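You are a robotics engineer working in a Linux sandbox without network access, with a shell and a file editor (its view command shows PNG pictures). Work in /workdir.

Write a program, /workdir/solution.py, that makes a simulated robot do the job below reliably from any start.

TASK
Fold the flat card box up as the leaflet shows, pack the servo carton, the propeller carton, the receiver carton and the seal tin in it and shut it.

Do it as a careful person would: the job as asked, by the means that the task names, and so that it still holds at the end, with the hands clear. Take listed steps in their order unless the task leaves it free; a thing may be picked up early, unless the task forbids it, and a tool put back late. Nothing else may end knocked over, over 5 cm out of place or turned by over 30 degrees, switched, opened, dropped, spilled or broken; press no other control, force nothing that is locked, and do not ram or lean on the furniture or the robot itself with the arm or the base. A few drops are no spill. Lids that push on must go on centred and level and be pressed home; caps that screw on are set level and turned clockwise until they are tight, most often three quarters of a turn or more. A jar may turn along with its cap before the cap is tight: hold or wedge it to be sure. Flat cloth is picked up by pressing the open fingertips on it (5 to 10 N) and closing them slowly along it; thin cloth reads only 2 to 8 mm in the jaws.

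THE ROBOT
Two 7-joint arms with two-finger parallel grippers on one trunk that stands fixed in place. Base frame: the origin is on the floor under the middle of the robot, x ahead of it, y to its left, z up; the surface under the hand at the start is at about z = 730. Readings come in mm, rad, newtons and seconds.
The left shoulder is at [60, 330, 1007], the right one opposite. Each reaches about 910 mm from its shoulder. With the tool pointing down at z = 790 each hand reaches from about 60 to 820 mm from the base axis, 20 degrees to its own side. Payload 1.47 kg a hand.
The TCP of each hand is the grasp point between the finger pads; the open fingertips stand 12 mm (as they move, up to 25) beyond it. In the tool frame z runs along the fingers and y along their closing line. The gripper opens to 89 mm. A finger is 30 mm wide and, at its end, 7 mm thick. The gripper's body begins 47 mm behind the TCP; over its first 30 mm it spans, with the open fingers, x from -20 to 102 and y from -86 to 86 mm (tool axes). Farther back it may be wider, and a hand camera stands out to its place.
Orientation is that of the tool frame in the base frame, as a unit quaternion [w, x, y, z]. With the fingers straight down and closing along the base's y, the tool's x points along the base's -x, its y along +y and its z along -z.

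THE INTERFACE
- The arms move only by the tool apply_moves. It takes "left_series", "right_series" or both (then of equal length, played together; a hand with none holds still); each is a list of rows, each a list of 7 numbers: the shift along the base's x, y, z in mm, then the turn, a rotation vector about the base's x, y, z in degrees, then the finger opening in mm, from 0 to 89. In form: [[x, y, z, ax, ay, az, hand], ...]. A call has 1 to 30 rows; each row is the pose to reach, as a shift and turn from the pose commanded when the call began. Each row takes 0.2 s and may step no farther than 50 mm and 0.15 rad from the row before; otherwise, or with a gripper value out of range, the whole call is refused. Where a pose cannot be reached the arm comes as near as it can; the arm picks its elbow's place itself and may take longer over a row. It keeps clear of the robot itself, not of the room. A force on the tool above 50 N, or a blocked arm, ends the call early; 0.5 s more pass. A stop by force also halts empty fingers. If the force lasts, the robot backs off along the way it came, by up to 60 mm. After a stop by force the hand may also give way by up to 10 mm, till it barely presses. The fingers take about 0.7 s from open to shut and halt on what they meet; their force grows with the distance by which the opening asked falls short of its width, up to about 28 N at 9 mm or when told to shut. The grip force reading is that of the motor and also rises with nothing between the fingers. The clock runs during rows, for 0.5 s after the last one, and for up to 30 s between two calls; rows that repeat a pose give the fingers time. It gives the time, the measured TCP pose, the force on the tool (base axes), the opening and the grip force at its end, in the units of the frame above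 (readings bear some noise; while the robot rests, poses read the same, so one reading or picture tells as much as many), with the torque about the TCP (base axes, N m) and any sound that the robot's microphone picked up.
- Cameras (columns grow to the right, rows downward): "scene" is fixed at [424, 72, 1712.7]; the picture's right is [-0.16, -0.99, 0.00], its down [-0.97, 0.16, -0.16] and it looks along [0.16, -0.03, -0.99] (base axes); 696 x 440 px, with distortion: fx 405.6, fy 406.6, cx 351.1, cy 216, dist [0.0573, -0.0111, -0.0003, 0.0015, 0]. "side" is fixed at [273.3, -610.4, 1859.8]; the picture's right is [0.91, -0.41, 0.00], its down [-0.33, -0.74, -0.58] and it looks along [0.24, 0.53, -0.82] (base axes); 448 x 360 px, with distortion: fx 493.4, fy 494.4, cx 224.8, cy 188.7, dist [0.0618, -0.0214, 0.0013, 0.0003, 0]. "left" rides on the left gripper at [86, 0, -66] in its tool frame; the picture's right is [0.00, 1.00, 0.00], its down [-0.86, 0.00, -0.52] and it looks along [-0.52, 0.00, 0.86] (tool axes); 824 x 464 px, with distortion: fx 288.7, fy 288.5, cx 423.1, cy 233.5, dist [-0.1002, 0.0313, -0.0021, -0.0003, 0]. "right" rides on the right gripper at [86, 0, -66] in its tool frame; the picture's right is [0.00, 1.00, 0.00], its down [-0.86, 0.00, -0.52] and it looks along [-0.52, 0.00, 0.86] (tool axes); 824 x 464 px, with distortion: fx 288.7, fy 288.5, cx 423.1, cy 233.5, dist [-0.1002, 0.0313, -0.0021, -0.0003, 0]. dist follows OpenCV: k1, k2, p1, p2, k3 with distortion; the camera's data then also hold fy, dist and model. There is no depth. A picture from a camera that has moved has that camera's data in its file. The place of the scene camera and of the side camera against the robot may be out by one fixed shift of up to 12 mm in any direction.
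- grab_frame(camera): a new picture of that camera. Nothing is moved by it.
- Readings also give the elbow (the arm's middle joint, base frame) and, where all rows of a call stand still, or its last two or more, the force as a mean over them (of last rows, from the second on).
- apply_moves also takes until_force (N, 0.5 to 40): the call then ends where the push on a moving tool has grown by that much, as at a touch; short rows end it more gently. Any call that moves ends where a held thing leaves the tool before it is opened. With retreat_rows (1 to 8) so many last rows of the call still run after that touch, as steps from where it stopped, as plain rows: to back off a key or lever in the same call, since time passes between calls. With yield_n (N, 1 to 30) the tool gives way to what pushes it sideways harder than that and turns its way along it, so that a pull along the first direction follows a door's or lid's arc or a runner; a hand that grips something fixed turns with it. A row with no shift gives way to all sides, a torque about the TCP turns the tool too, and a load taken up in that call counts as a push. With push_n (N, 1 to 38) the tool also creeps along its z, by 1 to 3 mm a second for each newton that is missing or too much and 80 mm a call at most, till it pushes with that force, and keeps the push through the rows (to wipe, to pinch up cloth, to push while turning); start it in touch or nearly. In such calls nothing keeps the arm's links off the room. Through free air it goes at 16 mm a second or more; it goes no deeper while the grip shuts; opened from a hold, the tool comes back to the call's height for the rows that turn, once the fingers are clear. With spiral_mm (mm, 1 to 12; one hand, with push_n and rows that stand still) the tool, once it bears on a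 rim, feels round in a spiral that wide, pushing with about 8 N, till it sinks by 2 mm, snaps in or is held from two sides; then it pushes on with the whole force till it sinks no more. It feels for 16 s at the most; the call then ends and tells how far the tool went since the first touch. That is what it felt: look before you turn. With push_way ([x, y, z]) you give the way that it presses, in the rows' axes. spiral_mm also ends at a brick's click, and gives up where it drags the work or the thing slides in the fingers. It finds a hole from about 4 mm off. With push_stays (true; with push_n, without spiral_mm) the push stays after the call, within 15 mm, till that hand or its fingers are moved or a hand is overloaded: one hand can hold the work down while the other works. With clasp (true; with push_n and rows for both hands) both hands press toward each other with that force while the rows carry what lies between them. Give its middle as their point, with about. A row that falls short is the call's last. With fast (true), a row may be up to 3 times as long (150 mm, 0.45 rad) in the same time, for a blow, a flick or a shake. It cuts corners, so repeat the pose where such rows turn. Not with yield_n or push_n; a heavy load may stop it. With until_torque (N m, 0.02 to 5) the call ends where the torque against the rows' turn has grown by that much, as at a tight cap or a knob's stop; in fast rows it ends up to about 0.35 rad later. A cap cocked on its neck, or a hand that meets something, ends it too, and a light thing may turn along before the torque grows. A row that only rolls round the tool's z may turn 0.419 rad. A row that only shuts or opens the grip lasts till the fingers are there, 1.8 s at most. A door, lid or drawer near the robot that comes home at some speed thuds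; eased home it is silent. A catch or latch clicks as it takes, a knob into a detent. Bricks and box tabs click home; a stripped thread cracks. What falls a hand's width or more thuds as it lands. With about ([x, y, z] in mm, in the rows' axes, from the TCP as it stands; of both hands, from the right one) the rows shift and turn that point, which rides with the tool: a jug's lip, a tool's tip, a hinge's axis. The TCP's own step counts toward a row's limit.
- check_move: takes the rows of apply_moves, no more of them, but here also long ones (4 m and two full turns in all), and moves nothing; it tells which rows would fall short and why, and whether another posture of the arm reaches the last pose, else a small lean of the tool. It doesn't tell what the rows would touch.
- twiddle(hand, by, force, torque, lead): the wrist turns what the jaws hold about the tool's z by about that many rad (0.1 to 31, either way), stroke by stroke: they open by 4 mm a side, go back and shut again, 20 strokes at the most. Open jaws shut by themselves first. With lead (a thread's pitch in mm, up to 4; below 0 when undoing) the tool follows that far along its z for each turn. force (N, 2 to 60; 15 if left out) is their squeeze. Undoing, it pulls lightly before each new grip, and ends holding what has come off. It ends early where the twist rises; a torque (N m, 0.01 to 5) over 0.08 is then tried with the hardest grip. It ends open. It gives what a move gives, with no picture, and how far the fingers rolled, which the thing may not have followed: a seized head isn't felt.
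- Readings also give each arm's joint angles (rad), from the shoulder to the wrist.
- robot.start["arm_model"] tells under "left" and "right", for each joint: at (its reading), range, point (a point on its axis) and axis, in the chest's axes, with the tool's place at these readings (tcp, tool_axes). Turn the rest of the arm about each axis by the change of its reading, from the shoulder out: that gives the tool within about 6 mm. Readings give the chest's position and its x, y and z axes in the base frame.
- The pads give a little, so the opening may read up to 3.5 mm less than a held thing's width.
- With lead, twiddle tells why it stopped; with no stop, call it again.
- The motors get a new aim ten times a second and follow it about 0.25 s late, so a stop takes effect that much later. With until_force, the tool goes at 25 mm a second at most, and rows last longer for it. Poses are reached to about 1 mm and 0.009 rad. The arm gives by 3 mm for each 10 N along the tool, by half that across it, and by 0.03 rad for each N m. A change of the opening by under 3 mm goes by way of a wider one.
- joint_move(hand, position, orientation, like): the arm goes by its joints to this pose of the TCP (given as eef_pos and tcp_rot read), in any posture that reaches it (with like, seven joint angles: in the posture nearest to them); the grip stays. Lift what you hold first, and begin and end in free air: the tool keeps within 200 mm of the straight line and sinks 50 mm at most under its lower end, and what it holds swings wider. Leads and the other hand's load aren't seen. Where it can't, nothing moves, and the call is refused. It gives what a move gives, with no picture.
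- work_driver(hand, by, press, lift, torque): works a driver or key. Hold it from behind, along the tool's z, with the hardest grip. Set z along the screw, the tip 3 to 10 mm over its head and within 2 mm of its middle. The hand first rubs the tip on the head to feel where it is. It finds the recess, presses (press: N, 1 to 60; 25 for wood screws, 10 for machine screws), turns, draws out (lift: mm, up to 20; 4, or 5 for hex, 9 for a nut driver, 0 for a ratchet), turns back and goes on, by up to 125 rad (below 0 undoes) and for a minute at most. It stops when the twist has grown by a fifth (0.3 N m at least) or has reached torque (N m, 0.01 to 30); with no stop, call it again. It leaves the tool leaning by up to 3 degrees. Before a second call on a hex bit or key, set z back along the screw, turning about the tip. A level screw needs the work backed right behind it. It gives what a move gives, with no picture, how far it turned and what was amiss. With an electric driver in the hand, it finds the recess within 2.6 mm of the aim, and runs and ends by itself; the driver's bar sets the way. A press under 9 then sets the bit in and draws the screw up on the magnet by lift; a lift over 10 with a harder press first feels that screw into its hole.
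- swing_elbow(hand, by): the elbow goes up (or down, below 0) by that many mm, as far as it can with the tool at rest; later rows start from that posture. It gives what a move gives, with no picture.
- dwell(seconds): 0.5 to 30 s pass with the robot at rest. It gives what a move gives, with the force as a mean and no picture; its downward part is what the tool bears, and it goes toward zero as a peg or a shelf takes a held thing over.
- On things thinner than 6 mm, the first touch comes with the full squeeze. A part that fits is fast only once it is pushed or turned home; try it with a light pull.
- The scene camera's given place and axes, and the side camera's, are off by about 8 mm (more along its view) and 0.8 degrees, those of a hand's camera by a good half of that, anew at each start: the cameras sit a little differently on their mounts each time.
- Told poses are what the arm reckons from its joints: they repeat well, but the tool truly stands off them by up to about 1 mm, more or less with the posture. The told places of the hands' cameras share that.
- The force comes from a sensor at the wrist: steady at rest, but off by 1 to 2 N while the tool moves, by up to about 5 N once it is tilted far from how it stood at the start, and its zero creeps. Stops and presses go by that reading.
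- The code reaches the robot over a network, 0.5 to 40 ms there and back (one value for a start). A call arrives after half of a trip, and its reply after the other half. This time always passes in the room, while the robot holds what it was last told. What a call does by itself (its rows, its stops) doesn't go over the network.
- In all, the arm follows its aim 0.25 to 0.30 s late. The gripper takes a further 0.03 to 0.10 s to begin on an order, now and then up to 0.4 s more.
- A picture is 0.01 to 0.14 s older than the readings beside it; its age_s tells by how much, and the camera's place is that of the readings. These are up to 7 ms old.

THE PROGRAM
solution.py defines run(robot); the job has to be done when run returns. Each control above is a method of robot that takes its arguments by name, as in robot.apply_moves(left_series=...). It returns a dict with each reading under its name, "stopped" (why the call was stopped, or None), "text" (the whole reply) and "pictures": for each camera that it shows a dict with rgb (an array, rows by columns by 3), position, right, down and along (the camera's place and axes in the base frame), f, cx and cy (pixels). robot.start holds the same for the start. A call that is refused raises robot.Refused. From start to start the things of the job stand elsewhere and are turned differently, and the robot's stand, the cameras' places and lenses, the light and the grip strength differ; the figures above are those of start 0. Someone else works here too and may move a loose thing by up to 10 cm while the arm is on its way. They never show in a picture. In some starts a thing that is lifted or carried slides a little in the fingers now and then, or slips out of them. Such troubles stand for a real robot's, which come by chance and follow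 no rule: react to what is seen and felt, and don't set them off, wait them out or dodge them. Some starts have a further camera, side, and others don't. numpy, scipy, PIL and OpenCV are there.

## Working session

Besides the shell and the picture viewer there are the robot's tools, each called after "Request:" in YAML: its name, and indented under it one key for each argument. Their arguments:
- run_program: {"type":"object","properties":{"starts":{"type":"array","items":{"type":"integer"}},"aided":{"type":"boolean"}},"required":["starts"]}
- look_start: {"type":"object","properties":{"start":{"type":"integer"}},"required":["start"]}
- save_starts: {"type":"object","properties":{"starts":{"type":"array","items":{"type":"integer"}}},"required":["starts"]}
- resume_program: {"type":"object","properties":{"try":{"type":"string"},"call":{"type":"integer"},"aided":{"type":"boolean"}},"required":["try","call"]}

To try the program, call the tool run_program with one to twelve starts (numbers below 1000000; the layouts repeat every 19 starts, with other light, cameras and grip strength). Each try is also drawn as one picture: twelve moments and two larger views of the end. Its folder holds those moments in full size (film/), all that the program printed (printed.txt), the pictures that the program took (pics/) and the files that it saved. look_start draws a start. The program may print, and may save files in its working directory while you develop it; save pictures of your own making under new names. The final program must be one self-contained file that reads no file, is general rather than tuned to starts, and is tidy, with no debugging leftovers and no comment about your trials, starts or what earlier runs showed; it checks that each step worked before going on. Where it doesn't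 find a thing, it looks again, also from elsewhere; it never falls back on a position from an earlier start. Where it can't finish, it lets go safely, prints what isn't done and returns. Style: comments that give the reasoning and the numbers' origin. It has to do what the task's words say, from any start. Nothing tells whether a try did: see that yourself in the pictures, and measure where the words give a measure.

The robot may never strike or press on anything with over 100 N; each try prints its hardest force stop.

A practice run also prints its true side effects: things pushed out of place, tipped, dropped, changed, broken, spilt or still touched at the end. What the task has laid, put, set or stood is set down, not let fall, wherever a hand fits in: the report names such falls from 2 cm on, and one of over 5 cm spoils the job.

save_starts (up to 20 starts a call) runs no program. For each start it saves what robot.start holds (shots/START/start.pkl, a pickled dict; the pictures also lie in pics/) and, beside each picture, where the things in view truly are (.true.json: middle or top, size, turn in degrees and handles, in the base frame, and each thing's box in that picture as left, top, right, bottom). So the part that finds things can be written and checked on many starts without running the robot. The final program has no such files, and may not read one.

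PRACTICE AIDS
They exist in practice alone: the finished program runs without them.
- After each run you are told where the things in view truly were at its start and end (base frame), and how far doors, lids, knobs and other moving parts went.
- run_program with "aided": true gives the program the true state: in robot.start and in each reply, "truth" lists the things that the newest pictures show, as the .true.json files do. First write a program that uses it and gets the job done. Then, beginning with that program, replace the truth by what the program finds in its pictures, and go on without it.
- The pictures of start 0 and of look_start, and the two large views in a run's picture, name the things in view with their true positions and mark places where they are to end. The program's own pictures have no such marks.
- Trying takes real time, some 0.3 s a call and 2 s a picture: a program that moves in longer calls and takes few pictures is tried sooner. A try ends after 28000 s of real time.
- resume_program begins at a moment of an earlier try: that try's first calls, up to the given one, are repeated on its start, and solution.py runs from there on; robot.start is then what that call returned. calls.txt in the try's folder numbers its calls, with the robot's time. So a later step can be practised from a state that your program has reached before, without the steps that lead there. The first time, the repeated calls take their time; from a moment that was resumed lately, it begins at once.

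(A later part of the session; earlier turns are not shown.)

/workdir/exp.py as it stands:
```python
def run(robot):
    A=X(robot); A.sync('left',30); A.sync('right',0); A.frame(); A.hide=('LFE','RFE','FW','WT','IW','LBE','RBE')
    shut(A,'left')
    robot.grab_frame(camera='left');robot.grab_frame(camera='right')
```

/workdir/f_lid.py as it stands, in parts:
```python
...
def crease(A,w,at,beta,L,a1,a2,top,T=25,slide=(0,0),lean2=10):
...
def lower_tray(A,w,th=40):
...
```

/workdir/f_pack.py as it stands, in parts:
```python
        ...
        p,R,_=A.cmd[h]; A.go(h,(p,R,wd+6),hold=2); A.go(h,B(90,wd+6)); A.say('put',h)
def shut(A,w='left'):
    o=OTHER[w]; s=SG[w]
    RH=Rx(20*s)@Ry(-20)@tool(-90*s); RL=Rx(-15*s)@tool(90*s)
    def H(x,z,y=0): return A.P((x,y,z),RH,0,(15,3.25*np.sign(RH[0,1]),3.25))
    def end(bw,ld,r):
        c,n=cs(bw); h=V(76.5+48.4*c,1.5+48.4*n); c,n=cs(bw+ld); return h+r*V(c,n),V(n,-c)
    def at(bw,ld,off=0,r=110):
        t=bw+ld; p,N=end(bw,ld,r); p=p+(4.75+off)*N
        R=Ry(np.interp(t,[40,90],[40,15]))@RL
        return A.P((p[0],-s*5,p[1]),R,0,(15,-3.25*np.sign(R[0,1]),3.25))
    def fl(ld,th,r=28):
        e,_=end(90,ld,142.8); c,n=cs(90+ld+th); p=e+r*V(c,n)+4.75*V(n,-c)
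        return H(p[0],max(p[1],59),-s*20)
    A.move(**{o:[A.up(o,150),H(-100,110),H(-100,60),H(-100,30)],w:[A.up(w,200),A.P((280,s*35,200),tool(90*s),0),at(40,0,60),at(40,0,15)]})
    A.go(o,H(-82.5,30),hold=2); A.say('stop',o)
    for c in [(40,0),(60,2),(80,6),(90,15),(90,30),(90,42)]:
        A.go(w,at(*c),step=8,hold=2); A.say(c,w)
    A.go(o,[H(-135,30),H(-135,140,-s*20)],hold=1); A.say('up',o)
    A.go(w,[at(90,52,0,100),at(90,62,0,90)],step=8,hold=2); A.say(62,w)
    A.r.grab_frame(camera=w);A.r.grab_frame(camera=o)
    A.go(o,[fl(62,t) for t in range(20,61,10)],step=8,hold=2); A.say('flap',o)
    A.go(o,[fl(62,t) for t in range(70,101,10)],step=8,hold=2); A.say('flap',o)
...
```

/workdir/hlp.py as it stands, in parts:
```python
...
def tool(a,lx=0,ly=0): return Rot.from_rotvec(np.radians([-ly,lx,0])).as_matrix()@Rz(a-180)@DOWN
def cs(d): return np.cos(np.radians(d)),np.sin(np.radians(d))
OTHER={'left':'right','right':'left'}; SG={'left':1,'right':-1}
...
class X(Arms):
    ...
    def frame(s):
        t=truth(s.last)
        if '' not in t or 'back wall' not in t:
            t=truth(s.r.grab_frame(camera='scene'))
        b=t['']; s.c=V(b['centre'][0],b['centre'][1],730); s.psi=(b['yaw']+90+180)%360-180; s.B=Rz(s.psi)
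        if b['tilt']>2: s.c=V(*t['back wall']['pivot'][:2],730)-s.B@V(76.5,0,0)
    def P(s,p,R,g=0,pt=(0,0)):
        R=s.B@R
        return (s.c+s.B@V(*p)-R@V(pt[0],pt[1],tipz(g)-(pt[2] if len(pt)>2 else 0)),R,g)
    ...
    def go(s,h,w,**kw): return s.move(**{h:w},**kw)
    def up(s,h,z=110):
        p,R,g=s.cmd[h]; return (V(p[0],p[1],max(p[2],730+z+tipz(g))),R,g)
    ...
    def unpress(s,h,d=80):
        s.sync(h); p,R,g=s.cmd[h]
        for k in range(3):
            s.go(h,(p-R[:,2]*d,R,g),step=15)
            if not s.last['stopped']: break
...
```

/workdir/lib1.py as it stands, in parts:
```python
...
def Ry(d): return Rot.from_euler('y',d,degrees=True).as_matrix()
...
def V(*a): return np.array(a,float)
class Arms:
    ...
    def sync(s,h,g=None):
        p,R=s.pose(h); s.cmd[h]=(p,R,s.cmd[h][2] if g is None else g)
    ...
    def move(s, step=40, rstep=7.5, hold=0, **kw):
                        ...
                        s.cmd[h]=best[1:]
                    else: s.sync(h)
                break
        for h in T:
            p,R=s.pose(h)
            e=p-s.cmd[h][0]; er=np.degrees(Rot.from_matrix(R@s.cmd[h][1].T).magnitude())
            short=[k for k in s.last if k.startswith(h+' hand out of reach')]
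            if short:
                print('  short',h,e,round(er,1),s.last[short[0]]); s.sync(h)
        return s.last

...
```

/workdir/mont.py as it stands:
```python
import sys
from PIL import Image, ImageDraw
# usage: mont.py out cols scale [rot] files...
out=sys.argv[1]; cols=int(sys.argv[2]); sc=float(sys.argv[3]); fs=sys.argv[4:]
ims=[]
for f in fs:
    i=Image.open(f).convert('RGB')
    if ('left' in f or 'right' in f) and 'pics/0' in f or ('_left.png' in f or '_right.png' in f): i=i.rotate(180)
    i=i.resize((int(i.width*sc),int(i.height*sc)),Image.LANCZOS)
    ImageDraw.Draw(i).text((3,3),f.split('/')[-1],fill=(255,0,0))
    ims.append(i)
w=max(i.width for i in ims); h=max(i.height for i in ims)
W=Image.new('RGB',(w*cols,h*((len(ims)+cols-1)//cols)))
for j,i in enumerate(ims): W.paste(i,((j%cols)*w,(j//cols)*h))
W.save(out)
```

Request:
resume_program:
  try: "028_start0"
  call: 201
  aided: true

```text
start 0: the program ran to its end; ended at 667 s after 34 calls; force stops 0; side effects: spares box front is still touched; spares box flap is still touched; picture: runs/029_start0/film.png
truly, at the start (base frame, mm): flat card box middle [508.0, 117.0, 731.0], turned -85.0 degrees; servo carton middle [469.0, -164.0, 740.0], turned -42.0 degrees; flat card box inside top [510.0, 117.0, 733.0], turned -85.0 degrees; propeller carton middle [607.0, -109.0, 739.0], turned -103.0 degrees; receiver carton middle [793.0, -35.0, 739.0], turned 106.0 degrees; seal tin middle [678.0, -80.0, 739.0], turned 170.0 degrees; flat card box left side middle [498.0, 225.0, 731.0], turned to 0.0 degrees (shut 90.0, open 0.0); flat card box left front ear middle [396.0, 216.0, 731.0], turned to -0.0 degrees (shut 90.0, open 0.0); flat card box left back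 ear middle [598.0, 234.0, 731.0], turned to 0.0 degrees (shut 90.0, open 0.0); flat card box front wall middle [408.0, 108.0, 731.0], turned to -0.0 degrees (shut 90.0, open 0.0); blue test plug middle [537.0, 367.0, 736.0], turned 90.0 degrees; flat card box back wall middle [608.0, 126.0, 731.0], turned to -0.0 degrees (shut 90.0, open 0.0); flat card box wall top middle [380.0, 106.0, 731.0], turned to -0.0 degrees (shut 90.0, open 0.0); blue test lead middle [442.0, 391.0, 733.0]; flat card box inner wall middle [353.0, 103.0, 731.0], turned to 0.0 degrees (shut 90.0, open 0.0); blue test plug middle [537.0, 413.0, 736.0], turned 90.0 degrees
truly, at the end (base frame, mm): flat card box middle [236.0, 86.0, 695.0], turned -90.0 degrees; servo carton middle [469.0, -164.0, 740.0], turned -42.0 degrees; flat card box inside top [238.0, 86.0, 696.0], turned -90.0 degrees; propeller carton middle [607.0, -109.0, 739.0], turned -103.0 degrees; receiver carton middle [793.0, -35.0, 739.0], turned 106.0 degrees; seal tin middle [678.0, -80.0, 739.0], turned 170.0 degrees; flat card box lid flap middle [360.0, 86.0, 874.0], turned to -71.3 degrees (shut 90.0, open 0.0); flat card box lid middle [330.0, 86.0, 800.0], turned to -0.6 degrees (shut 90.0, open 0.0); flat card box right lid wing middle [313.0, 2.0, 806.0], turned to 78.4 degrees (shut 90.0, open 0.0); flat card box left lid wing middle [313.0, 169.0, 806.0], turned to 79.1 degrees (shut 90.0, open 0.0); flat card box wall top middle [171.0, 86.0, 754.0], turned to 82.0 degrees (shut 90.0, open 0.0); flat card box back wall middle [315.0, 86.0, 706.0], turned to 91.0 degrees (shut 90.0, open 0.0); flat card box right side middle [240.0, 1.0, 718.0], turned to 88.8 degrees (shut 90.0, open 0.0); flat card box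 right back ear middle [307.0, 28.0, 708.0], turned to 101.1 degrees (shut 90.0, open 0.0); flat card box left back ear middle [307.0, 143.0, 707.0], turned to 100.8 degrees (shut 90.0, open 0.0); flat card box right front ear middle [168.0, 30.0, 731.0], turned to 89.6 degrees (shut 90.0, open 0.0)
truly, parts that move: flat card box left side turns from 90 (shut) to 0 (open) degrees: 0 at the start, 0 to 90.1 on the way, 89.8 at the end; flat card box left front ear turns from 90 (shut) to 0 (open) degrees: -0 at the start, -0 to -0 on the way, -0 at the end; flat card box left back ear turns from 90 (shut) to 0 (open) degrees: 0 at the start, 0 to 106.8 on the way, 100.8 at the end; flat card box front wall turns from 90 (shut) to 0 (open) degrees: -0 at the start, -0 to 89.5 on the way, 89.5 at the end; flat card box back wall turns from 90 (shut) to 0 (open) degrees: -0 at the start, -0 to 91.2 on the way, 91 at the end; flat card box wall top turns from 90 (shut) to 0 (open) degrees: -0 at the start, -0 to 82 on the way, 82 at the end; flat card box inner wall turns from 90 (shut) to 0 (open) degrees: 0 at the start, 0 to 97.1 on the way, 97 at the end; flat card box left lid wing turns from 90 (shut) to 0 (open) degrees: 0.4 at the start, 0.4 to 133.3 on the way, 79.1 at the end
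236, 86, 695] 0.0 t9 FL=-3 LID=-27 LW=79 RW=78 BW=91 LS=90 RS=89
up [-136.    -3.9  196.9] [ 0.2 -0.   0.3] [236, 86, 695] 0.0 t9 FL=-3 LID=-27 LW=79 RW=78 BW=91 LS=90
62 [  3.  -20.1  96.4] [ 2.4 -0.7  2.9] [235, 86, 695] 0.0 t10 FL=-98 LID=-18 LW=79 RW=78 BW=91 LS=90
flap [-76.4  -4.  162.4] [ 0.4 -0.1  0.4] [235, 86, 695] 0.0 t10 FL=-98 LID=-18 LW=79 RW=78 BW=91 LS=90 RS=89
flap [-63.1  -4.  148. ] [0.3 0.1 0.3] [235, 86, 695] 0.0 t10 FL=-99 LID=-18 LW=79 RW=78 BW=91 LS=90 RS=89
68 [ -1.6 -20.6  88.1] [ 2.3 -1.2  2.5] [236, 86, 695] 0.0 t9 FL=-114 LID=-19 LW=79 RW=78 BW=91 LS=90 RS=89
68 [-65.2  -3.7 132.3] [ 0.4 -0.   0.3] [236, 86, 695] 0.0 t9 FL=-114 LID=-19 LW=79 RW=78 BW=91 LS=90 RS=89
72 [ -3.9 -19.9  82.3] [ 2.1 -1.7  2.6] [236, 86, 695] 0.0 t9 FL=-122 LID=-20 LW=79 RW=78 BW=91 LS=90 RS=89
72 [-66.1  -3.8 122.2] [0.3 0.  0.4] [236, 86, 695] 0.0 t9 FL=-122 LID=-20 LW=79 RW=78 BW=91 LS=90 RS=89
75 [ -5.8 -20.4  77.6] [ 1.5 -1.6  1.1] [236, 86, 695] 0.0 t9 FL=-86 LID=-12 LW=79 RW=78 BW=91 LS=90 RS=89
75 [-67.1  -3.8 115.2] [0.1 0.  0.4] [236, 86, 695] 0.0 t9 FL=-86 LID=-12 LW=79 RW=78 BW=91 LS=90 RS=89
78 [ -7.1 -20.1  72.8] [ 2.  -1.9  1.8] [236, 86, 695] 0.0 t9 FL=-93 LID=-12 LW=79 RW=78 BW=91 LS=90 RS=89
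78 [-67.1  -3.8 115.3] [ 0.1 -0.1  0.6] [236, 86, 695] 0.0 t9 FL=-93 LID=-12 LW=79 RW=78 BW=91 LS=90 RS=89
gone [ -7.1 -20.   72.8] [ 1.6 -1.3  1.5] [236, 86, 695] 0.0 t9 FL=-93 LID=-12 RW=78 LW=79 BW=91 RS=89
82 [-27.5 -19.8  70.3] [ 2.1 -1.   2.3] [236, 86, 695] 0.0 t9 FL=-112 LID=-5 LW=79 RW=78 BW=91 RS=89 LS=90
85 [-27.8 -20.5  66.5] [ 2.8 -0.9  6.5] [236, 86, 695] 0.0 t10 FL=-115 LID=-5 LW=79 RW=78 BW=91 RS=89 LS=90
88 [-27.5 -20.7  62.2] [ 4.2 -1.4  9.1] [236, 86, 694] 0.0 t10 FL=-127 LID=-5 LW=79 RW=78 BW=91 RS=89 LS=90
90 [-29.5 -20.3  55.6] [ 3.  -1.1  5. ] [236, 86, 695] 0.0 t10 FL=-134 LID=-2 LW=79 RW=78 BW=91 LS=90 RS=89
91.5 [-30.4 -20.2  52.7] [ 2.7 -1.   4.3] [236, 86, 695] 0.0 t10 FL=-137 LID=-1 LW=79 RW=78 BW=91 LS=90 RS=89
('off', 3) [-29.8 -20.2  57.9] [ 2.4 -1.   2.8] [236, 86, 694] 0.0 t10 FL=-124 LID=1 RW=78 LW=79 BW=91 LS=90 RS=89
('off', 10) [-29.8 -20.2  64.1] [ 1.7 -1.7  1.6] [236, 86, 694] 0.0 t10 FL=-110 LID=2 RW=78 LW=79 BW=91 RS=89 LS=90
('off', 30) [-29.4 -20.   84.4] [ 1.5 -1.3  0.9] [236, 86, 694] 0.0 t10 FL=-84 LID=1 RW=78 LW=79 BW=91 RS=89 LS=90
('off', 80) [-30.2 -19.7 134.2] [ 1.1 -1.2  0.6] [236, 86, 695] 0.0 t10 FL=-71 RW=78 LW=79 BW=91 RS=89
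later [236, 86, 695] 0.0 t9 FL=-71 LID=-1 RW=78 LW=79 BW=91 RS=89
```

```bash
cd /workdir; head -9 runs/029_start0/printed.txt; python3 mont.py pics/m.png 3 0.62 runs/029_start0/film/{08,09,10}*.png
```

```text
  short left [37.8 31.9 55.2] 25.1 row 19 (row 19: the arm is stretched; short by 13.0 mm and 0.07 rad)
stop [-83.4  15.9  86.1] [0.6 0.1 0.3] [419, 110, 731] 5.0 t0 LW=79 LS=90 RS=89 RW=78
  short left [42.5 30.4 40.8] 23.7 row 2 (row 2: the arm is stretched; short by 8.0 mm and 0.052 rad)
(40, 0) [256.7   9.7 133.9] [ 0.9 -1.2  1. ] [412, 109, 731] 4.0 t0 LID=-1 LS=90 LW=79 RS=89 RW=78
(60, 2) [159.7 -20.5 136.9] [ 1.  -1.2  0.6] [319, 96, 731] 0.0 t0 LS=90 BW=39 RS=89 LID=-1
(80, 6) [100.3 -20.3 157.9] [ 1.  -1.2  0.6] [276, 91, 730] 1.0 t3 BW=43 LID=-1 LW=79 LS=90 RW=78 RS=89
(90, 15) [ 59.8 -20.3 162. ] [ 6.  -1.4  6.5] [243, 87, 719] 1.0 t8 LID=-1 LW=79 BW=40 RW=78 LS=90 RS=89
(90, 30) [ 29.8 -20.5 149.1] [ 2.9 -1.1  3.4] [237, 86, 707] 0.0 t2 FL=-3 LID=-31 LW=79 RW=78 BW=81 LS=90 RS=89
(90, 42) [ 13.  -20.3 138.6] [4.5 0.  5.9] [236, 86, 695] 0.0 t9 FL=-3 LID=-27 LW=79 RW=78 BW=91 LS=90 RS=89
```

View /workdir/pics/m.png

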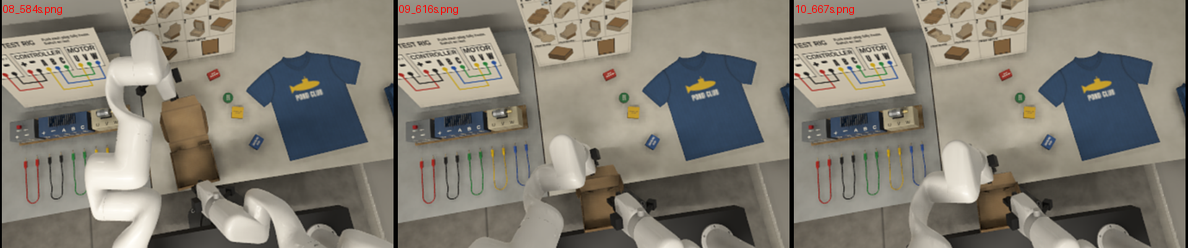

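```bash
cd /workdir; python3 - <<'E'
s=open('f_pack.py').read()
s=s.replace("R=Ry(np.interp(t,[40,90],[40,15]))@RL","R=Ry(np.interp(t,[40,90],[5,15]))@RL")
s=s.replace("t=bw+ld; p,N=end(bw,ld,r); p=p+(4.75+off)*N","t=bw+ld; p,N=end(bw,ld,r); p=p+(4.75+off)*N\n        if t<80: e,_=end(bw,ld,142.8); p=V(e[0]+12+off,e[1]-25)")
s=s.replace("at(40,0,60),at(40,0,15)","at(40,0,30),at(40,0,15)")
open('f_pack.py','w').write(s)
s=open('lib1.py').read()
s=s.replace("s.last[short[0]]); s.sync(h)","s.last[short[0]]); [s.sync(k) for k in T]")
open('lib1.py','w').write(s)
E
cat lib1.py hlp.py f_lid.py f_pack.py exp.py > solution.py
```

```text
(no output)
```

Request:
resume_program:
  try: "028_start0"
  call: 201
  aided: true

```text
start 0: the program ran to its end; ended at 667 s after 34 calls; force stops 1, the hardest at 50 N; side effects: spares box on the floor; picture: runs/030_start0/film.png
truly, at the start (base frame, mm): flat card box middle [508.0, 117.0, 731.0], turned -85.0 degrees; servo carton middle [469.0, -164.0, 740.0], turned -42.0 degrees; flat card box inside top [510.0, 117.0, 733.0], turned -85.0 degrees; propeller carton middle [607.0, -109.0, 739.0], turned -103.0 degrees; receiver carton middle [793.0, -35.0, 739.0], turned 106.0 degrees; seal tin middle [678.0, -80.0, 739.0], turned 170.0 degrees; flat card box left side middle [498.0, 225.0, 731.0], turned to 0.0 degrees (shut 90.0, open 0.0); flat card box left front ear middle [396.0, 216.0, 731.0], turned to -0.0 degrees (shut 90.0, open 0.0); flat card box left back ear middle [598.0, 234.0, 731.0], turned to 0.0 degrees (shut 90.0, open 0.0); flat card box front wall middle [408.0, 108.0, 731.0], turned to -0.0 degrees (shut 90.0, open 0.0); blue test plug middle [537.0, 367.0, 736.0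], turned 90.0 degrees; flat card box back wall middle [608.0, 126.0, 731.0], turned to -0.0 degrees (shut 90.0, open 0.0); flat card box wall top middle [380.0, 106.0, 731.0], turned to -0.0 degrees (shut 90.0, open 0.0); blue test lead middle [442.0, 391.0, 733.0]; flat card box inner wall middle [353.0, 103.0, 731.0], turned to 0.0 degrees (shut 90.0, open 0.0); blue test plug middle [537.0, 413.0, 736.0], turned 90.0 degrees
truly, at the end (base frame, mm): flat card box middle [345.0, 80.0, 1.0], turned -115.0 degrees; servo carton middle [469.0, -164.0, 740.0], turned -42.0 degrees; flat card box inside top [346.0, 79.0, 3.0], turned -115.0 degrees; propeller carton middle [607.0, -109.0, 739.0], turned -103.0 degrees; receiver carton middle [793.0, -35.0, 739.0], turned 106.0 degrees; seal tin middle [678.0, -80.0, 739.0], turned 170.0 degrees; blue test lead middle [442.0, 391.0, 733.0]; blue test plug middle [537.0, 367.0, 736.0], turned 90.0 degrees; blue test plug middle [537.0, 413.0, 736.0], turned 90.0 degrees; yellow test plug middle [537.0, 462.0, 736.0], turned 90.0 degrees; yellow test lead middle [442.0, 485.0, 733.0]
truly, parts that move: flat card box left side turns from 90 (shut) to 0 (open) degrees: 0 at the start, 0 to 90.1 on the way, 90 at the end; flat card box left front ear turns from 90 (shut) to 0 (open) degrees: -0 at the start, -0 to 90.9 on the way, 90.9 at the end; flat card box left back ear turns from 90 (shut) to 0 (open) degrees: 0 at the start, 0 to 87 on the way, 87 at the end; flat card box front wall turns from 90 (shut) to 0 (open) degrees: -0 at the start, -0 to 90.6 on the way, 90.5 at the end; flat card box back wall turns from 90 (shut) to 0 (open) degrees: -0 at the start, -0 to 49.9 on the way, 49.9 at the end; flat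 card box wall top turns from 90 (shut) to 0 (open) degrees: -0 at the start, -0 to 82.4 on the way, 82.4 at the end; flat card box inner wall turns from 90 (shut) to 0 (open) degrees: 0 at the start, 0 to 97.2 on the way, 96.8 at the end; flat card box right side turns from 90 (shut) to 0 (open) degrees: 88.8 at the start, 88.8 to 88.9 on the way, 88.9 at the end
STOP stopped in row 20 (right hand): the force on the tool passed its limit at 50 N (the readings are from after the stop); t
stop [-90.5  21.1  41.2] [-13.3  -2.9  22.5] [412, 113, 731] 4.0 t0 LID=-1 LS=90 RS=89 RW=78 LW=79
(40, 0) [250.2 -18.8 118.3] [17.8 -2.3 16.5] [412, 113, 731] 4.0 t0 FL=-2 LID=-1 LS=90 RS=89 RW=78 LW=79
(60, 2) [183.  -20.6 145.7] [ 2.7 -0.3  3. ] [416, 113, 731] 3.0 t0 FL=-62 LID=1 LS=90 RW=78 RS=89 LW=79
(80, 6) [100.8 -20.2 158.8] [ 1.5 -0.5  3. ] [417, 113, 731] 3.0 t0 FL=-58 LID=7 RW=78 LS=90 LW=79 RS=89
(90, 15) [ 55.8 -20.7 158.5] [ 1.1 -0.1  3.3] [417, 113, 731] 3.0 t0 FL=-50 LID=21 RW=78 LW=79 LS=90 RS=89
(90, 30) [ 28.9 -20.8 148.5] [ 0.9 -1.3  3.4] [417, 113, 731] 3.0 t0 FL=-54 LID=31 RW=78 LW=79 LS=90 RS=89
(90, 42) [ 10.1 -20.8 135. ] [ 2.2 -0.5  1.2] [417, 113, 731] 3.0 t0 FL=-35 LID=40 RW=78 LW=79 LS=90 RS=89
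up [-137.3   -5.4  139.8] [ 0.6 -0.1  0.2] [250, 104, 705] 0.0 t21 LID=16 RW=78 FL=-34 LW=79 BW=50 RS=89 LS=90
62 [  2.9 -20.7  95.9] [ 1.1 -1.2  0.5] [345, 80, 1] -25.0 t0 thud
flap [-78.4  -5.2 105.7] [0.2 0.  0.4] [345, 80, 1] -25.0 t0
flap [-65.   -5.6  90.7] [0.3 0.1 0.4] [345, 80, 1] -25.0 t0
68 [ -1.  -20.5  87.9] [ 0.9 -0.9  0.6] [345, 80, 1] -25.0 t0
68 [-65.9  -5.2  75.8] [ 0.3 -0.1  0.3] [345, 80, 1] -25.0 t0
72 [ -3.8 -20.6  82.2] [ 0.9 -1.   0.7] [345, 80, 1] -25.0 t0
72 [-67.6  -5.1  65.3] [ 0.2 -0.1  0.4] [345, 80, 1] -25.0 t0
75 [ -5.2 -21.   77.6] [ 1.2 -0.9  0.2] [345, 80, 1] -25.0 t0
75 [-68.2  -5.1  58.5] [0.3 0.1 0.4] [345, 80, 1] -25.0 t0
78 [ -6.  -20.4  73. ] [ 1.  -1.4  0.9] [345, 80, 1] -25.0 t0
78 [-69.1  -4.8  58.2] [ 0.3 -0.   0.4] [345, 80, 1] -25.0 t0
gone [ -6.  -20.4  73. ] [ 0.7 -1.3  1. ] [345, 80, 1] -25.0 t0
82 [-27.6 -21.   69.7] [ 1.  -1.1  1.1] [345, 80, 1] -25.0 t0
85 [-28.8 -20.5  64.3] [ 0.8 -1.3  0.5] [345, 80, 1] -25.0 t0
88 [-29.2 -20.2  58.7] [ 1.  -1.2  0.5] [345, 80, 1] -25.0 t0
90 [-29.6 -21.2  54.8] [ 1.  -1.   0.8] [345, 80, 1] -25.0 t0
91.5 [-29.6 -21.   52.2] [ 1.  -0.9  0.8] [345, 80, 1] -25.0 t0
('off', 3) [-29.6 -21.1  58.2] [ 1.2 -1.2  0.7] [345, 80, 1] -25.0 t0
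('off', 10) [-29.6 -20.8  64.3] [ 1.2 -1.4  0.9] [345, 80, 1] -25.0 t0
('off', 30) [-29.4 -21.   84.4] [ 0.9 -1.3  0.6] [345, 80, 1] -25.0 t0
('off', 80) [-29.5 -20.6 134.7] [ 1.  -1.4  0.8] [345, 80, 1] -25.0 t0
later [345, 80, 1] -25.0 t0
```

```bash
cd /workdir; grep dwell runs/028_start0/calls.txt | tail -3; python3 - <<'E'
s=open('f_pack.py').read()
s=s[:s.index('def shut')]+'''def shut(A,w='left',r=55):
    o=OTHER[w]; s=SG[w]
    RH=Ry(-20)@tool(180)
    def H(x,z,y=0): return A.P((x,y,z),RH,0,(-15,0))
    def end(bw,ld,r):
        c,n=cs(bw); h=V(76.5+48.4*c,1.5+48.4*n); c,n=cs(bw+ld); return h+r*V(c,n),V(n,-c)
    def at(bw,ld,off=0,r=110):
        t=bw+ld; p,N=end(bw,ld,r); p=p+(1.5+off)*N
        if t<90: e,_=end(bw,ld,142.8); p=V(e[0]+1.5+off,e[1]-30)
        return A.P((p[0],0,p[1]),tool(0),0,(-15,0))
    def fl(ld,th,r=30):
        e,_=end(90,ld,142.8); c,n=cs(90+ld+th); p=e+r*V(c,n)+1.5*V(n,-c)
        return H(p[0],max(p[1],59))
    A.go(w,[A.up(w,200),A.P((285,0,200),tool(0),0),at(40,0,45),at(40,0,15)])
    A.go(o,[A.P((-100,-180,150),tool(0)),A.P((-100,-180,150),tool(90)),A.P((-110,-150,150),tool(180)),H(-100,110),H(-100,35)])
    A.go(o,H(-79,35),hold=2); A.say('stop',o)
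    for c in [(40,0),(60,2),(80,6),(90,15),(90,30),(90,45)]:
        A.go(w,at(*c),step=8,hold=2); A.say(c,w)
    A.go(w,[at(90,50,0,85),at(90,55,0,r)],step=8,hold=2); A.say(55,w)
    A.go(o,[H(-110,35),H(-110,105)],hold=1); A.say('up',o)
    A.go(w,at(90,63,0,r),step=4,hold=2); A.say(63,w)
    A.r.grab_frame(camera=w);A.r.grab_frame(camera=o)
    A.go(o,[fl(63,t) for t in range(40,81,10)],step=8,hold=2); A.say('flap',o)
    A.go(o,[fl(63,t) for t in range(85,106,5)],step=8,hold=2); A.say('flap',o)
    for c in (68,72,76,80):
        A.move(**{w:at(90,c,0,r),o:fl(c,min(105,182-c))},step=3,hold=2); A.say(c,w); A.say(c,o)
    A.r.grab_frame(camera=w);A.r.grab_frame(camera=o)
    A.go(o,[H(-90,62),H(-110,100)],step=10,hold=1); A.say('gone',w)
    A.go(w,[at(90,80,0,r),at(90,80,0,110)],step=8)
    for c in [83,86,88,90,91.5]:
        A.go(w,at(90,c,0,110),step=5,hold=2); A.say(c,w)
    A.last=A.r.dwell(seconds=15)
    for off in (3,10,30,80): A.go(w,at(90,90,off),step=5,hold=3); A.say(('off',off),w)
    A.last=A.r.dwell(seconds=20); A.say('later')
'''
open('f_pack.py','w').write(s)
E
cat > exp.py <<'E'
def run(robot):
    A=X(robot); A.sync('left',0); A.sync('right',60); A.frame(); A.hide=('LBE','RBE','LFE','RFE','LS','RS','FW','WT','IW'); w='left'
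    A.go(w,[A.up(w,90),A.P((330,60,110),tool(0),0)])
    crease(A,w,(267.7,-10),0,39.8,0,90,140,slide=(0,50),lean2=0)
    A.go(w,A.up(w,150)); A.unpress('right',110); A.frame()
    A.move(right=A.P((100,-220,150),tool(-90)),left=A.P((100,100,180),tool(0)))
    say=A.say; A.say=lambda t,h=None: 0
    lower_tray(A,'left'); A.say=say; A.frame(); A.hide=('LFE','RFE','FW','WT','IW','LBE','RBE'); A.say('down')
    shut(A,'left')
    robot.grab_frame(camera='left');robot.grab_frame(camera='right')
E
cat lib1.py hlp.py f_lid.py f_pack.py exp.py > solution.py
```

```text
155 429.0 s dwell
174 497.1 s dwell
187 551.0 s dwell
```

Request:
resume_program:
  try: "028_start0"
  call: 175
  aided: true

```text
start 0: the program ran to its end; ended at 677 s after 63 calls; force stops 0; side effects: spares box flap is still touched; picture: runs/031_start0/film.png
truly, at the start (base frame, mm): flat card box middle [508.0, 117.0, 731.0], turned -85.0 degrees; servo carton middle [469.0, -164.0, 740.0], turned -42.0 degrees; flat card box inside top [510.0, 117.0, 733.0], turned -85.0 degrees; propeller carton middle [607.0, -109.0, 739.0], turned -103.0 degrees; receiver carton middle [793.0, -35.0, 739.0], turned 106.0 degrees; seal tin middle [678.0, -80.0, 739.0], turned 170.0 degrees; flat card box left side middle [498.0, 225.0, 731.0], turned to 0.0 degrees (shut 90.0, open 0.0); flat card box left front ear middle [396.0, 216.0, 731.0], turned to -0.0 degrees (shut 90.0, open 0.0); flat card box left back ear middle [598.0, 234.0, 731.0], turned to 0.0 degrees (shut 90.0, open 0.0); flat card box front wall middle [408.0, 108.0, 731.0], turned to -0.0 degrees (shut 90.0, open 0.0); blue test plug middle [537.0, 367.0, 736.0], turned 90.0 degrees; flat card box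 back wall middle [608.0, 126.0, 731.0], turned to -0.0 degrees (shut 90.0, open 0.0); flat card box wall top middle [380.0, 106.0, 731.0], turned to -0.0 degrees (shut 90.0, open 0.0); blue test lead middle [442.0, 391.0, 733.0]; flat card box inner wall middle [353.0, 103.0, 731.0], turned to 0.0 degrees (shut 90.0, open 0.0); blue test plug middle [537.0, 413.0, 736.0], turned 90.0 degrees
truly, at the end (base frame, mm): flat card box middle [246.0, 85.0, 607.0], turned -90.0 degrees; servo carton middle [469.0, -164.0, 740.0], turned -42.0 degrees; flat card box inside top [246.0, 85.0, 609.0], turned -90.0 degrees; propeller carton middle [607.0, -109.0, 739.0], turned -103.0 degrees; receiver carton middle [793.0, -35.0, 739.0], turned 106.0 degrees; seal tin middle [678.0, -80.0, 739.0], turned 170.0 degrees; flat card box lid flap middle [310.0, 102.0, 856.0], turned to 61.0 degrees (shut 90.0, open 0.0); flat card box lid middle [321.0, 97.0, 774.0], turned to 11.7 degrees (shut 90.0, open 0.0); flat card box right lid wing middle [304.0, 13.0, 784.0], turned to 75.5 degrees (shut 90.0, open 0.0); flat card box left lid wing middle [304.0, 181.0, 772.0], turned to 75.1 degrees (shut 90.0, open 0.0); flat card box back wall middle [310.0, 90.0, 680.0], turned to 33.6 degrees (shut 90.0, open 0.0); flat card box right back ear middle [286.0, 32.0, 677.0], turned to 89.3 degrees (shut 90.0, open 0.0); flat card box left back ear middle [286.0, 147.0, 670.0], turned to 86.3 degrees (shut 90.0, open 0.0); flat card box right side middle [230.0, 1.0, 631.0], turned to 88.7 degrees (shut 90.0, open 0.0); flat card box left side middle [230.0, 170.0, 619.0], turned to 88.7 degrees (shut 90.0, open 0.0); flat card box inner wall middle [177.0, 82.0, 580.0], turned to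 97.2 degrees (shut 90.0, open 0.0)
truly, parts that move: flat card box left side turns from 90 (shut) to 0 (open) degrees: 0 at the start, 0 to 90.1 on the way, 88.7 at the end; flat card box left front ear turns from 90 (shut) to 0 (open) degrees: -0 at the start, -0 to -0 on the way, -0 at the end; flat card box left back ear turns from 90 (shut) to 0 (open) degrees: 0 at the start, 0 to 105.2 on the way, 86.3 at the end; flat card box front wall turns from 90 (shut) to 0 (open) degrees: -0 at the start, -0 to 89.5 on the way, 89.5 at the end; flat card box back wall turns from 90 (shut) to 0 (open) degrees: -0 at the start, -0 to 91.2 on the way, 33.6 at the end; flat card box wall top turns from 90 (shut) to 0 (open) degrees: -0 at the start, -0 to 81.9 on the way, 81.9 at the end; flat card box inner wall turns from 90 (shut) to 0 (open) degrees: 0 at the start, 0 to 97.2 on the way, 97.2 at the end; flat card box left lid wing turns from 90 (shut) to 0 (open) degrees: 0.4 at the start, 0.4 to 133.3 on the way, 75.1 at the end
 3.9 -0.5  4.2] [415, 106, 732] 5.0 t1 LID=41 FL=82 RW=78 LW=79 LS=90 RS=89 BW=90
55 [52.  -2.4 90.4] [ 5.2 -1.6 12.7] [415, 106, 731] 5.0 t0 LID=42 BW=91 RW=78 FL=82 LW=78
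up [-126.7    0.9   97.4] [0.  0.3 0.4] [414, 106, 731] 5.0 t0 LID=42 BW=91 RW=78 FL=82 LW=77
63 [51.8 -2.5 89. ] [ 8.8  0.8 19.5] [414, 106, 731] 5.0 t0 LID=42 BW=91 RW=77 FL=82 LW=76
flap [-86.1   0.8  83.6] [0.2 0.4 0.4] [413, 106, 731] 5.0 t0 LID=42 FL=82 BW=91 RW=77 LW=76 RS=89
flap [-75.    0.9  77.5] [-0.1  0.3  0.5] [413, 106, 731] 5.0 t0 LID=42 FL=82 BW=91 RW=77 LW=76 RS=89
68 [51.2 -3.  87.4] [ 9.5  1.  23.7] [412, 106, 731] 5.0 t0 LID=42 FL=82 BW=91 RW=76 LW=76 LS=89
68 [-77.5   1.4  66. ] [-0.   0.3  0.4] [412, 106, 731] 5.0 t0 LID=42 FL=82 BW=91 RW=76 LW=76 LS=89
72 [51.5 -3.7 86.3] [11.1  0.9 26.8] [411, 105, 731] 5.0 t0 LID=42 FL=82 BW=91 RW=76 LW=75 LS=89
72 [-78.2   0.9  56.6] [0.1 0.3 0.4] [411, 105, 731] 5.0 t0 LID=42 FL=82 BW=91 RW=76 LW=75 LS=89
76 [52.  -4.1 85. ] [11.6  1.7 30.7] [411, 105, 731] 5.0 t0 LID=42 FL=82 BW=91 RW=76 LW=75 LS=89
76 [-80.1   1.6  52.2] [-0.7  0.4  2.3] [411, 105, 731] 5.0 t0 LID=42 FL=82 BW=91 RW=76 LW=75 LS=89
80 [52.7 -4.4 83.7] [12.7  2.  34.2] [410, 105, 731] 5.0 t0 LID=42 FL=82 BW=91 RW=76 LW=75 LS=89
80 [-80.9   0.9  52.1] [-0.2  1.1  2.8] [410, 105, 731] 5.0 t0 LID=42 FL=82 BW=91 RW=76 LW=75 LS=89
gone [52.1 -5.  83. ] [12.3  1.4 33.3] [409, 105, 731] 5.0 t0 LID=41 BW=91 FL=82 RW=76 LW=75
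83 [-17.3   0.2  63.9] [ 1.1 -1.3  0.4] [246, 81, 607] 0.0 t41 FL=61 LID=12 RW=76 LW=75 BW=34 RS=89 LS=89
86 [-17.2   0.3  58.5] [ 1.3 -1.4  0.8] [246, 81, 607] 0.0 t41 FL=61 LID=12 RW=76 LW=75 BW=34 RS=89 LS=89
88 [-17.9   0.4  54. ] [ 1.1 -1.2  1. ] [246, 81, 607] 0.0 t41 FL=61 LID=12 RW=76 LW=75 BW=34 RS=89 LS=89
90 [-18.1   0.3  51.1] [ 1.  -1.2  0.9] [246, 82, 607] 0.0 t41 FL=61 LID=12 RW=76 LW=75 BW=34 RS=89 LS=89
91.5 [-18.1   0.2  47.9] [ 1.  -1.4  1. ] [246, 82, 607] 0.0 t41 FL=61 LID=12 RW=76 LW=75 BW=34 RS=89 LS=89
('off', 3) [-18.2   0.3  53.7] [ 1.  -1.5  0.8] [246, 82, 607] 0.0 t41 FL=61 LID=12 RW=76 LW=75 BW=34 RS=89 LS=89
('off', 10) [-17.6   0.3  60.4] [ 1.  -1.2  0.8] [246, 82, 607] 0.0 t41 FL=61 LID=12 RW=76 LW=75 BW=34 RS=89 LS=89
('off', 30) [-18.   -0.2  80.9] [ 0.7 -1.1  0.7] [246, 83, 607] 0.0 t41 FL=61 LID=12 RW=76 LW=75 BW=34 RS=89 LS=89
('off', 80) [-18.3   0.  130.7] [ 1.1 -1.1  0.8] [246, 84, 607] 0.0 t41 FL=61 LID=12 RW=76 LW=75 BW=34 RS=89 LS=89
later [246, 85, 607] 0.0 t41 FL=61 LID=12 RW=76 LW=75 BW=34 RS=89 LS=89
```

```bash
cd /workdir; head -16 runs/031_start0/printed.txt; python3 mont.py pics/m.png 2 0.8 $(ls runs/031_start0/pics/*.png | grep -v scene | head -4)
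```

```text
edge -0.3 0.5 [322.7 -10.2  -0.1] [ 9.4 -2.2  1.1] [437, 113, 781] 4.0 t40 RW=79 BW=40 LW=79
in [321.7  -8.3   2.1] [15.8 -1.9  0.1] [436, 112, 781] 5.0 t40 FL=3 RW=79 BW=40 LW=79
s1 [312.3  -7.7  26.4] [11.9  0.1  4.9] [435, 112, 781] 5.0 t40 FL=41 RW=79 BW=40 LW=79
rel [332.7 -10.3  33.5] [ 0.8 -1.   0.3] [435, 112, 781] 5.0 t40 RW=79 FL=16 BW=40 LW=79
s2 [304.1 -10.2  23.8] [ 4.5 -2.2  0.4] [435, 112, 781] 5.0 t40 FL=57 RW=79 BW=40 LW=79
over [252.9  40.2  20.2] [ 4.3 -1.7  1.3] [435, 112, 781] 5.0 t40 FL=136 RW=79 LW=79 BW=40
set [297.9  40.1  28.6] [ 1.4 -1.3  0.3] [436, 112, 781] 5.0 t40 RW=78 FL=82 BW=40 LW=79
STOP stopped in row 4 (right hand): the held thing left the tool; the commanded pose is now the measured one
down [418, 107, 731] 5.0 t0 LS=90 RW=78 BW=39 RS=89 LW=79
stop [-95.2   1.   27.6] [0.3 0.3 0.4] [418, 107, 731] 5.0 t0 FL=82 RW=78 LW=79 LS=90 RS=89 BW=39
(40, 0) [239.5   0.   93.2] [ 1.2 -1.3  0.6] [417, 107, 731] 5.0 t0 FL=82 RW=78 LW=79 LS=90 RS=89 BW=40
(60, 2) [184.6   0.9 139.1] [ 1.1 -0.9  0.7] [415, 107, 731] 5.0 t0 FL=82 LID=2 LW=79 RW=78 LS=90 RS=89 BW=59
(80, 6) [112.2   0.1 160.8] [ 1.3 -1.1  0.4] [416, 107, 733] 5.0 t1 FL=82 LID=4 LW=79 RW=78 LS=90 RS=89 BW=79
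(90, 15) [ 65.    0.4 155.7] [ 2.  -1.4  1.1] [415, 106, 732] 5.0 t0 FL=82 LID=12 LW=79 RW=78 LS=90 RS=89 BW=90
(90, 30) [ 38.1   0.2 144.9] [ 2.  -1.3  1.5] [415, 107, 732] 5.0 t0 FL=82 LID=28 LW=79 RW=78 LS=90 RS=89 BW=90
(90, 45) [ 16.1  -0.2 130.5] [ 3.9 -0.5  4.2] [415, 106, 732] 5.0 t1 LID=41 FL=82 RW=78 LW=79 LS=90 RS=89 BW=90
```

View /workdir/pics/m.png

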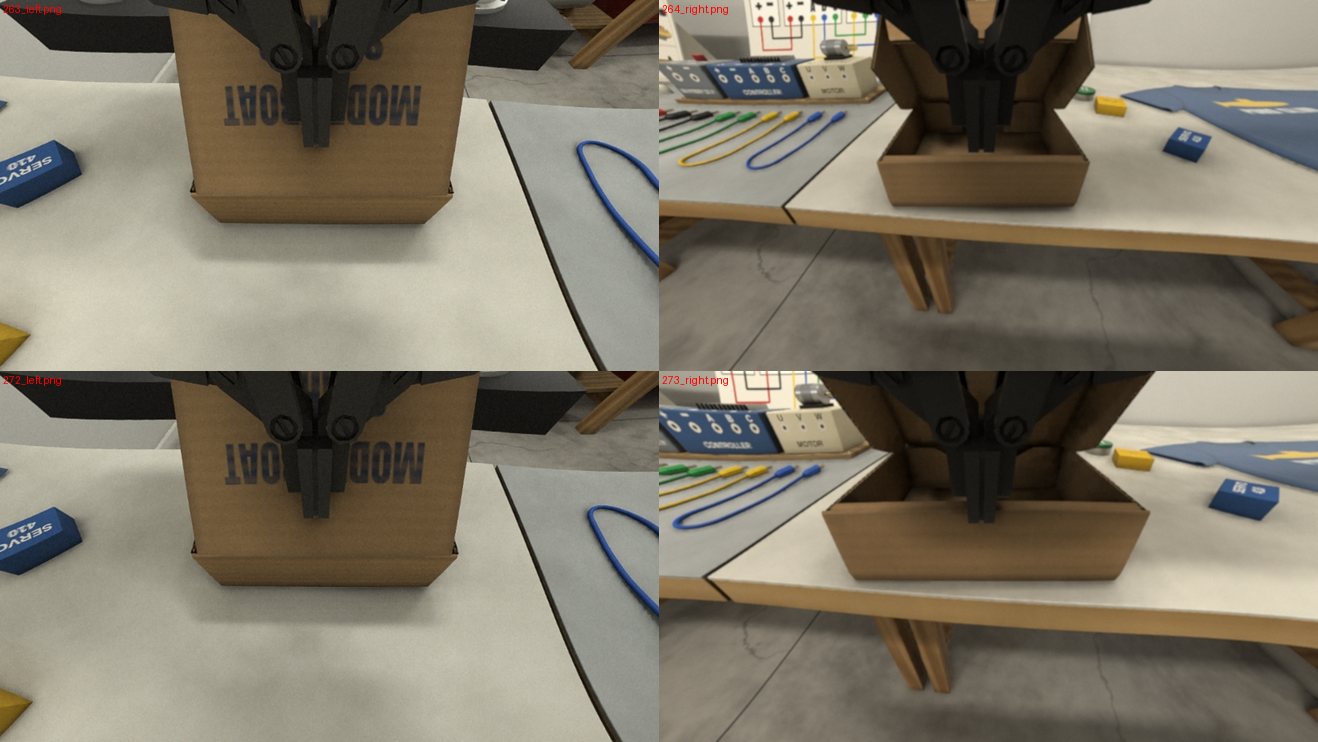

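```bash
cd /workdir; sed -i 's/0,90,140,slide/0,90,130,slide/' exp.py; cat lib1.py hlp.py f_lid.py f_pack.py exp.py > solution.py
```

```text
(no output)
```

Request:
resume_program:
  try: "025_start0"
  call: 175
  aided: true

```text
start 0: the program ran to its end; ended at 678 s after 63 calls; force stops 0; side effects: spares box flap is still touched; picture: runs/032_start0/film.png
truly, at the start (base frame, mm): flat card box middle [508.0, 117.0, 731.0], turned -85.0 degrees; servo carton middle [469.0, -164.0, 740.0], turned -42.0 degrees; flat card box inside top [510.0, 117.0, 733.0], turned -85.0 degrees; propeller carton middle [607.0, -109.0, 739.0], turned -103.0 degrees; receiver carton middle [793.0, -35.0, 739.0], turned 106.0 degrees; seal tin middle [678.0, -80.0, 739.0], turned 170.0 degrees; flat card box left side middle [498.0, 225.0, 731.0], turned to 0.0 degrees (shut 90.0, open 0.0); flat card box left front ear middle [396.0, 216.0, 731.0], turned to -0.0 degrees (shut 90.0, open 0.0); flat card box left back ear middle [598.0, 234.0, 731.0], turned to 0.0 degrees (shut 90.0, open 0.0); flat card box front wall middle [408.0, 108.0, 731.0], turned to -0.0 degrees (shut 90.0, open 0.0); blue test plug middle [537.0, 367.0, 736.0], turned 90.0 degrees; flat card box back wall middle [608.0, 126.0, 731.0], turned to -0.0 degrees (shut 90.0, open 0.0); flat card box wall top middle [380.0, 106.0, 731.0], turned to -0.0 degrees (shut 90.0, open 0.0); blue test lead middle [442.0, 391.0, 733.0]; flat card box inner wall middle [353.0, 103.0, 731.0], turned to 0.0 degrees (shut 90.0, open 0.0); blue test plug middle [537.0, 413.0, 736.0], turned 90.0 degrees
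truly, at the end (base frame, mm): flat card box middle [361.0, 102.0, 731.0], turned -86.0 degrees; servo carton middle [469.0, -164.0, 740.0], turned -42.0 degrees; flat card box inside top [363.0, 102.0, 733.0], turned -86.0 degrees; propeller carton middle [607.0, -109.0, 739.0], turned -103.0 degrees; receiver carton middle [793.0, -35.0, 739.0], turned 106.0 degrees; seal tin middle [678.0, -80.0, 739.0], turned 170.0 degrees; flat card box lid flap middle [288.0, 97.0, 819.0], turned to 40.8 degrees (shut 90.0, open 0.0); flat card box wall top middle [288.0, 97.0, 780.0], turned to 81.9 degrees (shut 90.0, open 0.0); flat card box lid middle [374.0, 103.0, 803.0], turned to 75.6 degrees (shut 90.0, open 0.0); flat card box inner wall middle [292.0, 97.0, 757.0], turned to 97.1 degrees (shut 90.0, open 0.0); flat card box front wall middle [284.0, 97.0, 756.0], turned to 89.5 degrees (shut 90.0, open 0.0); flat card box right lid wing middle [370.0, 25.0, 786.0], turned to 95.2 degrees (shut 90.0, open 0.0); flat card box left lid wing middle [360.0, 179.0, 787.0], turned to 97.1 degrees (shut 90.0, open 0.0); flat card box back wall middle [439.0, 107.0, 756.0], turned to 85.4 degrees (shut 90.0, open 0.0); flat card box right side middle [367.0, 18.0, 756.0], turned to 88.8 degrees (shut 90.0, open 0.0); flat card box left side middle [355.0, 186.0, 756.0], turned to 89.3 degrees (shut 90.0, open 0.0)
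truly, parts that move: flat card box left side turns from 90 (shut) to 0 (open) degrees: 0 at the start, 0 to 89.5 on the way, 89.3 at the end; flat card box left front ear turns from 90 (shut) to 0 (open) degrees: -0 at the start, -0 to -0 on the way, -0 at the end; flat card box left back ear turns from 90 (shut) to 0 (open) degrees: 0 at the start, 0 to 90 on the way, 89.2 at the end; flat card box front wall turns from 90 (shut) to 0 (open) degrees: -0 at the start, -0 to 89.5 on the way, 89.5 at the end; flat card box back wall turns from 90 (shut) to 0 (open) degrees: -0 at the start, -0 to 90.5 on the way, 85.4 at the end; flat card box wall top turns from 90 (shut) to 0 (open) degrees: -0 at the start, -0 to 81.9 on the way, 81.9 at the end; flat card box inner wall turns from 90 (shut) to 0 (open) degrees: 0 at the start, 0 to 97.2 on the way, 97.1 at the end; flat card box right lid wing turns from 90 (shut) to 0 (open) degrees: 97.6 at the start, 95.2 to 97.6 on the way, 95.2 at the end
S=89 BW=90
(90, 45) [ 14.2  -0.1 128.6] [ 2.1 -0.8  1.5] [416, 105, 732] 4.0 t0 LID=43 FL=60 RW=95 LW=97 LS=90 RS=89 BW=90
55 [47.5  0.  83.3] [ 1.3 -0.9  2.9] [416, 105, 731] 4.0 t0 LID=52 BW=90 FL=60 LW=97 RW=95 RS=89 LS=90
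up [-126.2    0.6   97.6] [0.  0.3 0.4] [414, 105, 731] 4.0 t0 LID=51 FL=60 BW=90 LW=97 RW=95 RS=89 LS=90
63 [42.6 -0.1 76.2] [ 1.8 -0.1  2.5] [413, 105, 731] 4.0 t0 LID=59 FL=60 BW=90 RW=95 LW=97 RS=89 LS=90
flap [-85.4   0.5  84.7] [-0.7  0.6  1. ] [415, 105, 731] 4.0 t0 FL=87 LID=61 BW=90 RW=95 LW=97 RS=89
flap [-74.5   1.   78.6] [-1.7  0.4  0.9] [416, 105, 731] 4.0 t0 FL=105 LID=62 BW=89 RW=95 LW=97 RS=89
68 [40.7  0.  71.9] [ 2.2 -1.5  2.8] [417, 105, 731] 4.0 t0 FL=104 LID=67 BW=90 RW=95 LW=97 RS=89
68 [-76.8   0.6  66.1] [-1.4  0.6  0.4] [417, 105, 731] 4.0 t0 FL=104 LID=67 BW=90 RW=95 LW=97 RS=89
72 [39.5 -0.  68.5] [ 1.9 -1.8  2.6] [417, 105, 731] 4.0 t0 FL=103 LID=71 BW=90 RW=95 LW=97 RS=89
72 [-78.    0.7  56.7] [-1.6  0.5  0.5] [417, 105, 731] 4.0 t0 FL=103 LID=71 BW=90 RW=95 LW=97 RS=89
76 [38.6  0.3 66. ] [ 2.3 -1.9  4. ] [417, 105, 731] 4.0 t0 FL=103 LID=74 BW=90 RW=95 LW=97 RS=89
76 [-78.8   0.7  51.5] [-1.3  0.4  0.5] [417, 105, 731] 4.0 t0 FL=103 LID=74 BW=90 RW=95 LW=97 RS=89
80 [37.8  0.3 62.6] [ 2.4 -1.5  4.7] [417, 105, 731] 4.0 t0 FL=99 LID=78 BW=90 RW=95 LW=97 RS=89
80 [-80.3   0.8  51.3] [-1.6  0.3  0.2] [417, 105, 731] 4.0 t0 FL=99 LID=78 BW=90 RW=95 LW=97 RS=89
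gone [37.5  0.2 61.3] [ 1.5 -1.3  3.3] [417, 105, 731] 4.0 t0 LID=79 BW=90 FL=96 RW=95 LW=97 RS=89
83 [-17.7  -0.4  64.8] [ 0.7 -1.4  1.9] [363, 102, 731] 4.0 t0 LID=78 FL=72 BW=88 RW=95 LW=97
86 [-18.6  -0.6  59.6] [ 1.1 -1.5  3.8] [363, 102, 731] 4.0 t0 LID=83 FL=61 BW=88 RW=95 LW=97
88 [-18.4  -0.6  57.5] [ 0.4 -2.   5.6] [363, 102, 731] 4.0 t0 LID=86 FL=52 BW=87 RW=95 LW=97
90 [-18.3  -0.5  54.9] [ 0.2 -0.   8.6] [363, 102, 731] 4.0 t0 LID=88 FL=38 BW=87 RW=95 LW=97
91.5 [-18.4  -0.6  53.6] [-1.2  1.5 13.9] [363, 102, 731] 4.0 t0 LID=89 FL=28 BW=87 RW=95 LW=97
('off', 3) [-18.7  -0.1  54.5] [ 1.4 -2.6  2.9] [364, 102, 731] 4.0 t0 LID=87 FL=34 BW=89 RW=95 LW=97
('off', 10) [-18.1   0.5  61.6] [ 1.1 -0.8  1.6] [363, 102, 731] 4.0 t0 LID=82 FL=40 BW=87 RW=95 LW=97
('off', 30) [-18.6  -0.3  81.1] [ 1.  -1.2  0.6] [361, 102, 731] 4.0 t0 FL=41 LID=76 BW=85 RW=95 LW=97
('off', 80) [-18.9  -0.4 131.2] [ 1.  -1.2  0.7] [361, 102, 731] 4.0 t0 FL=41 LID=76 RW=95 LW=97 BW=85 RS=89 LS=89
later [361, 102, 731] 4.0 t0 FL=41 LID=76 RW=95 LW=97 BW=85 RS=89 LS=89
```

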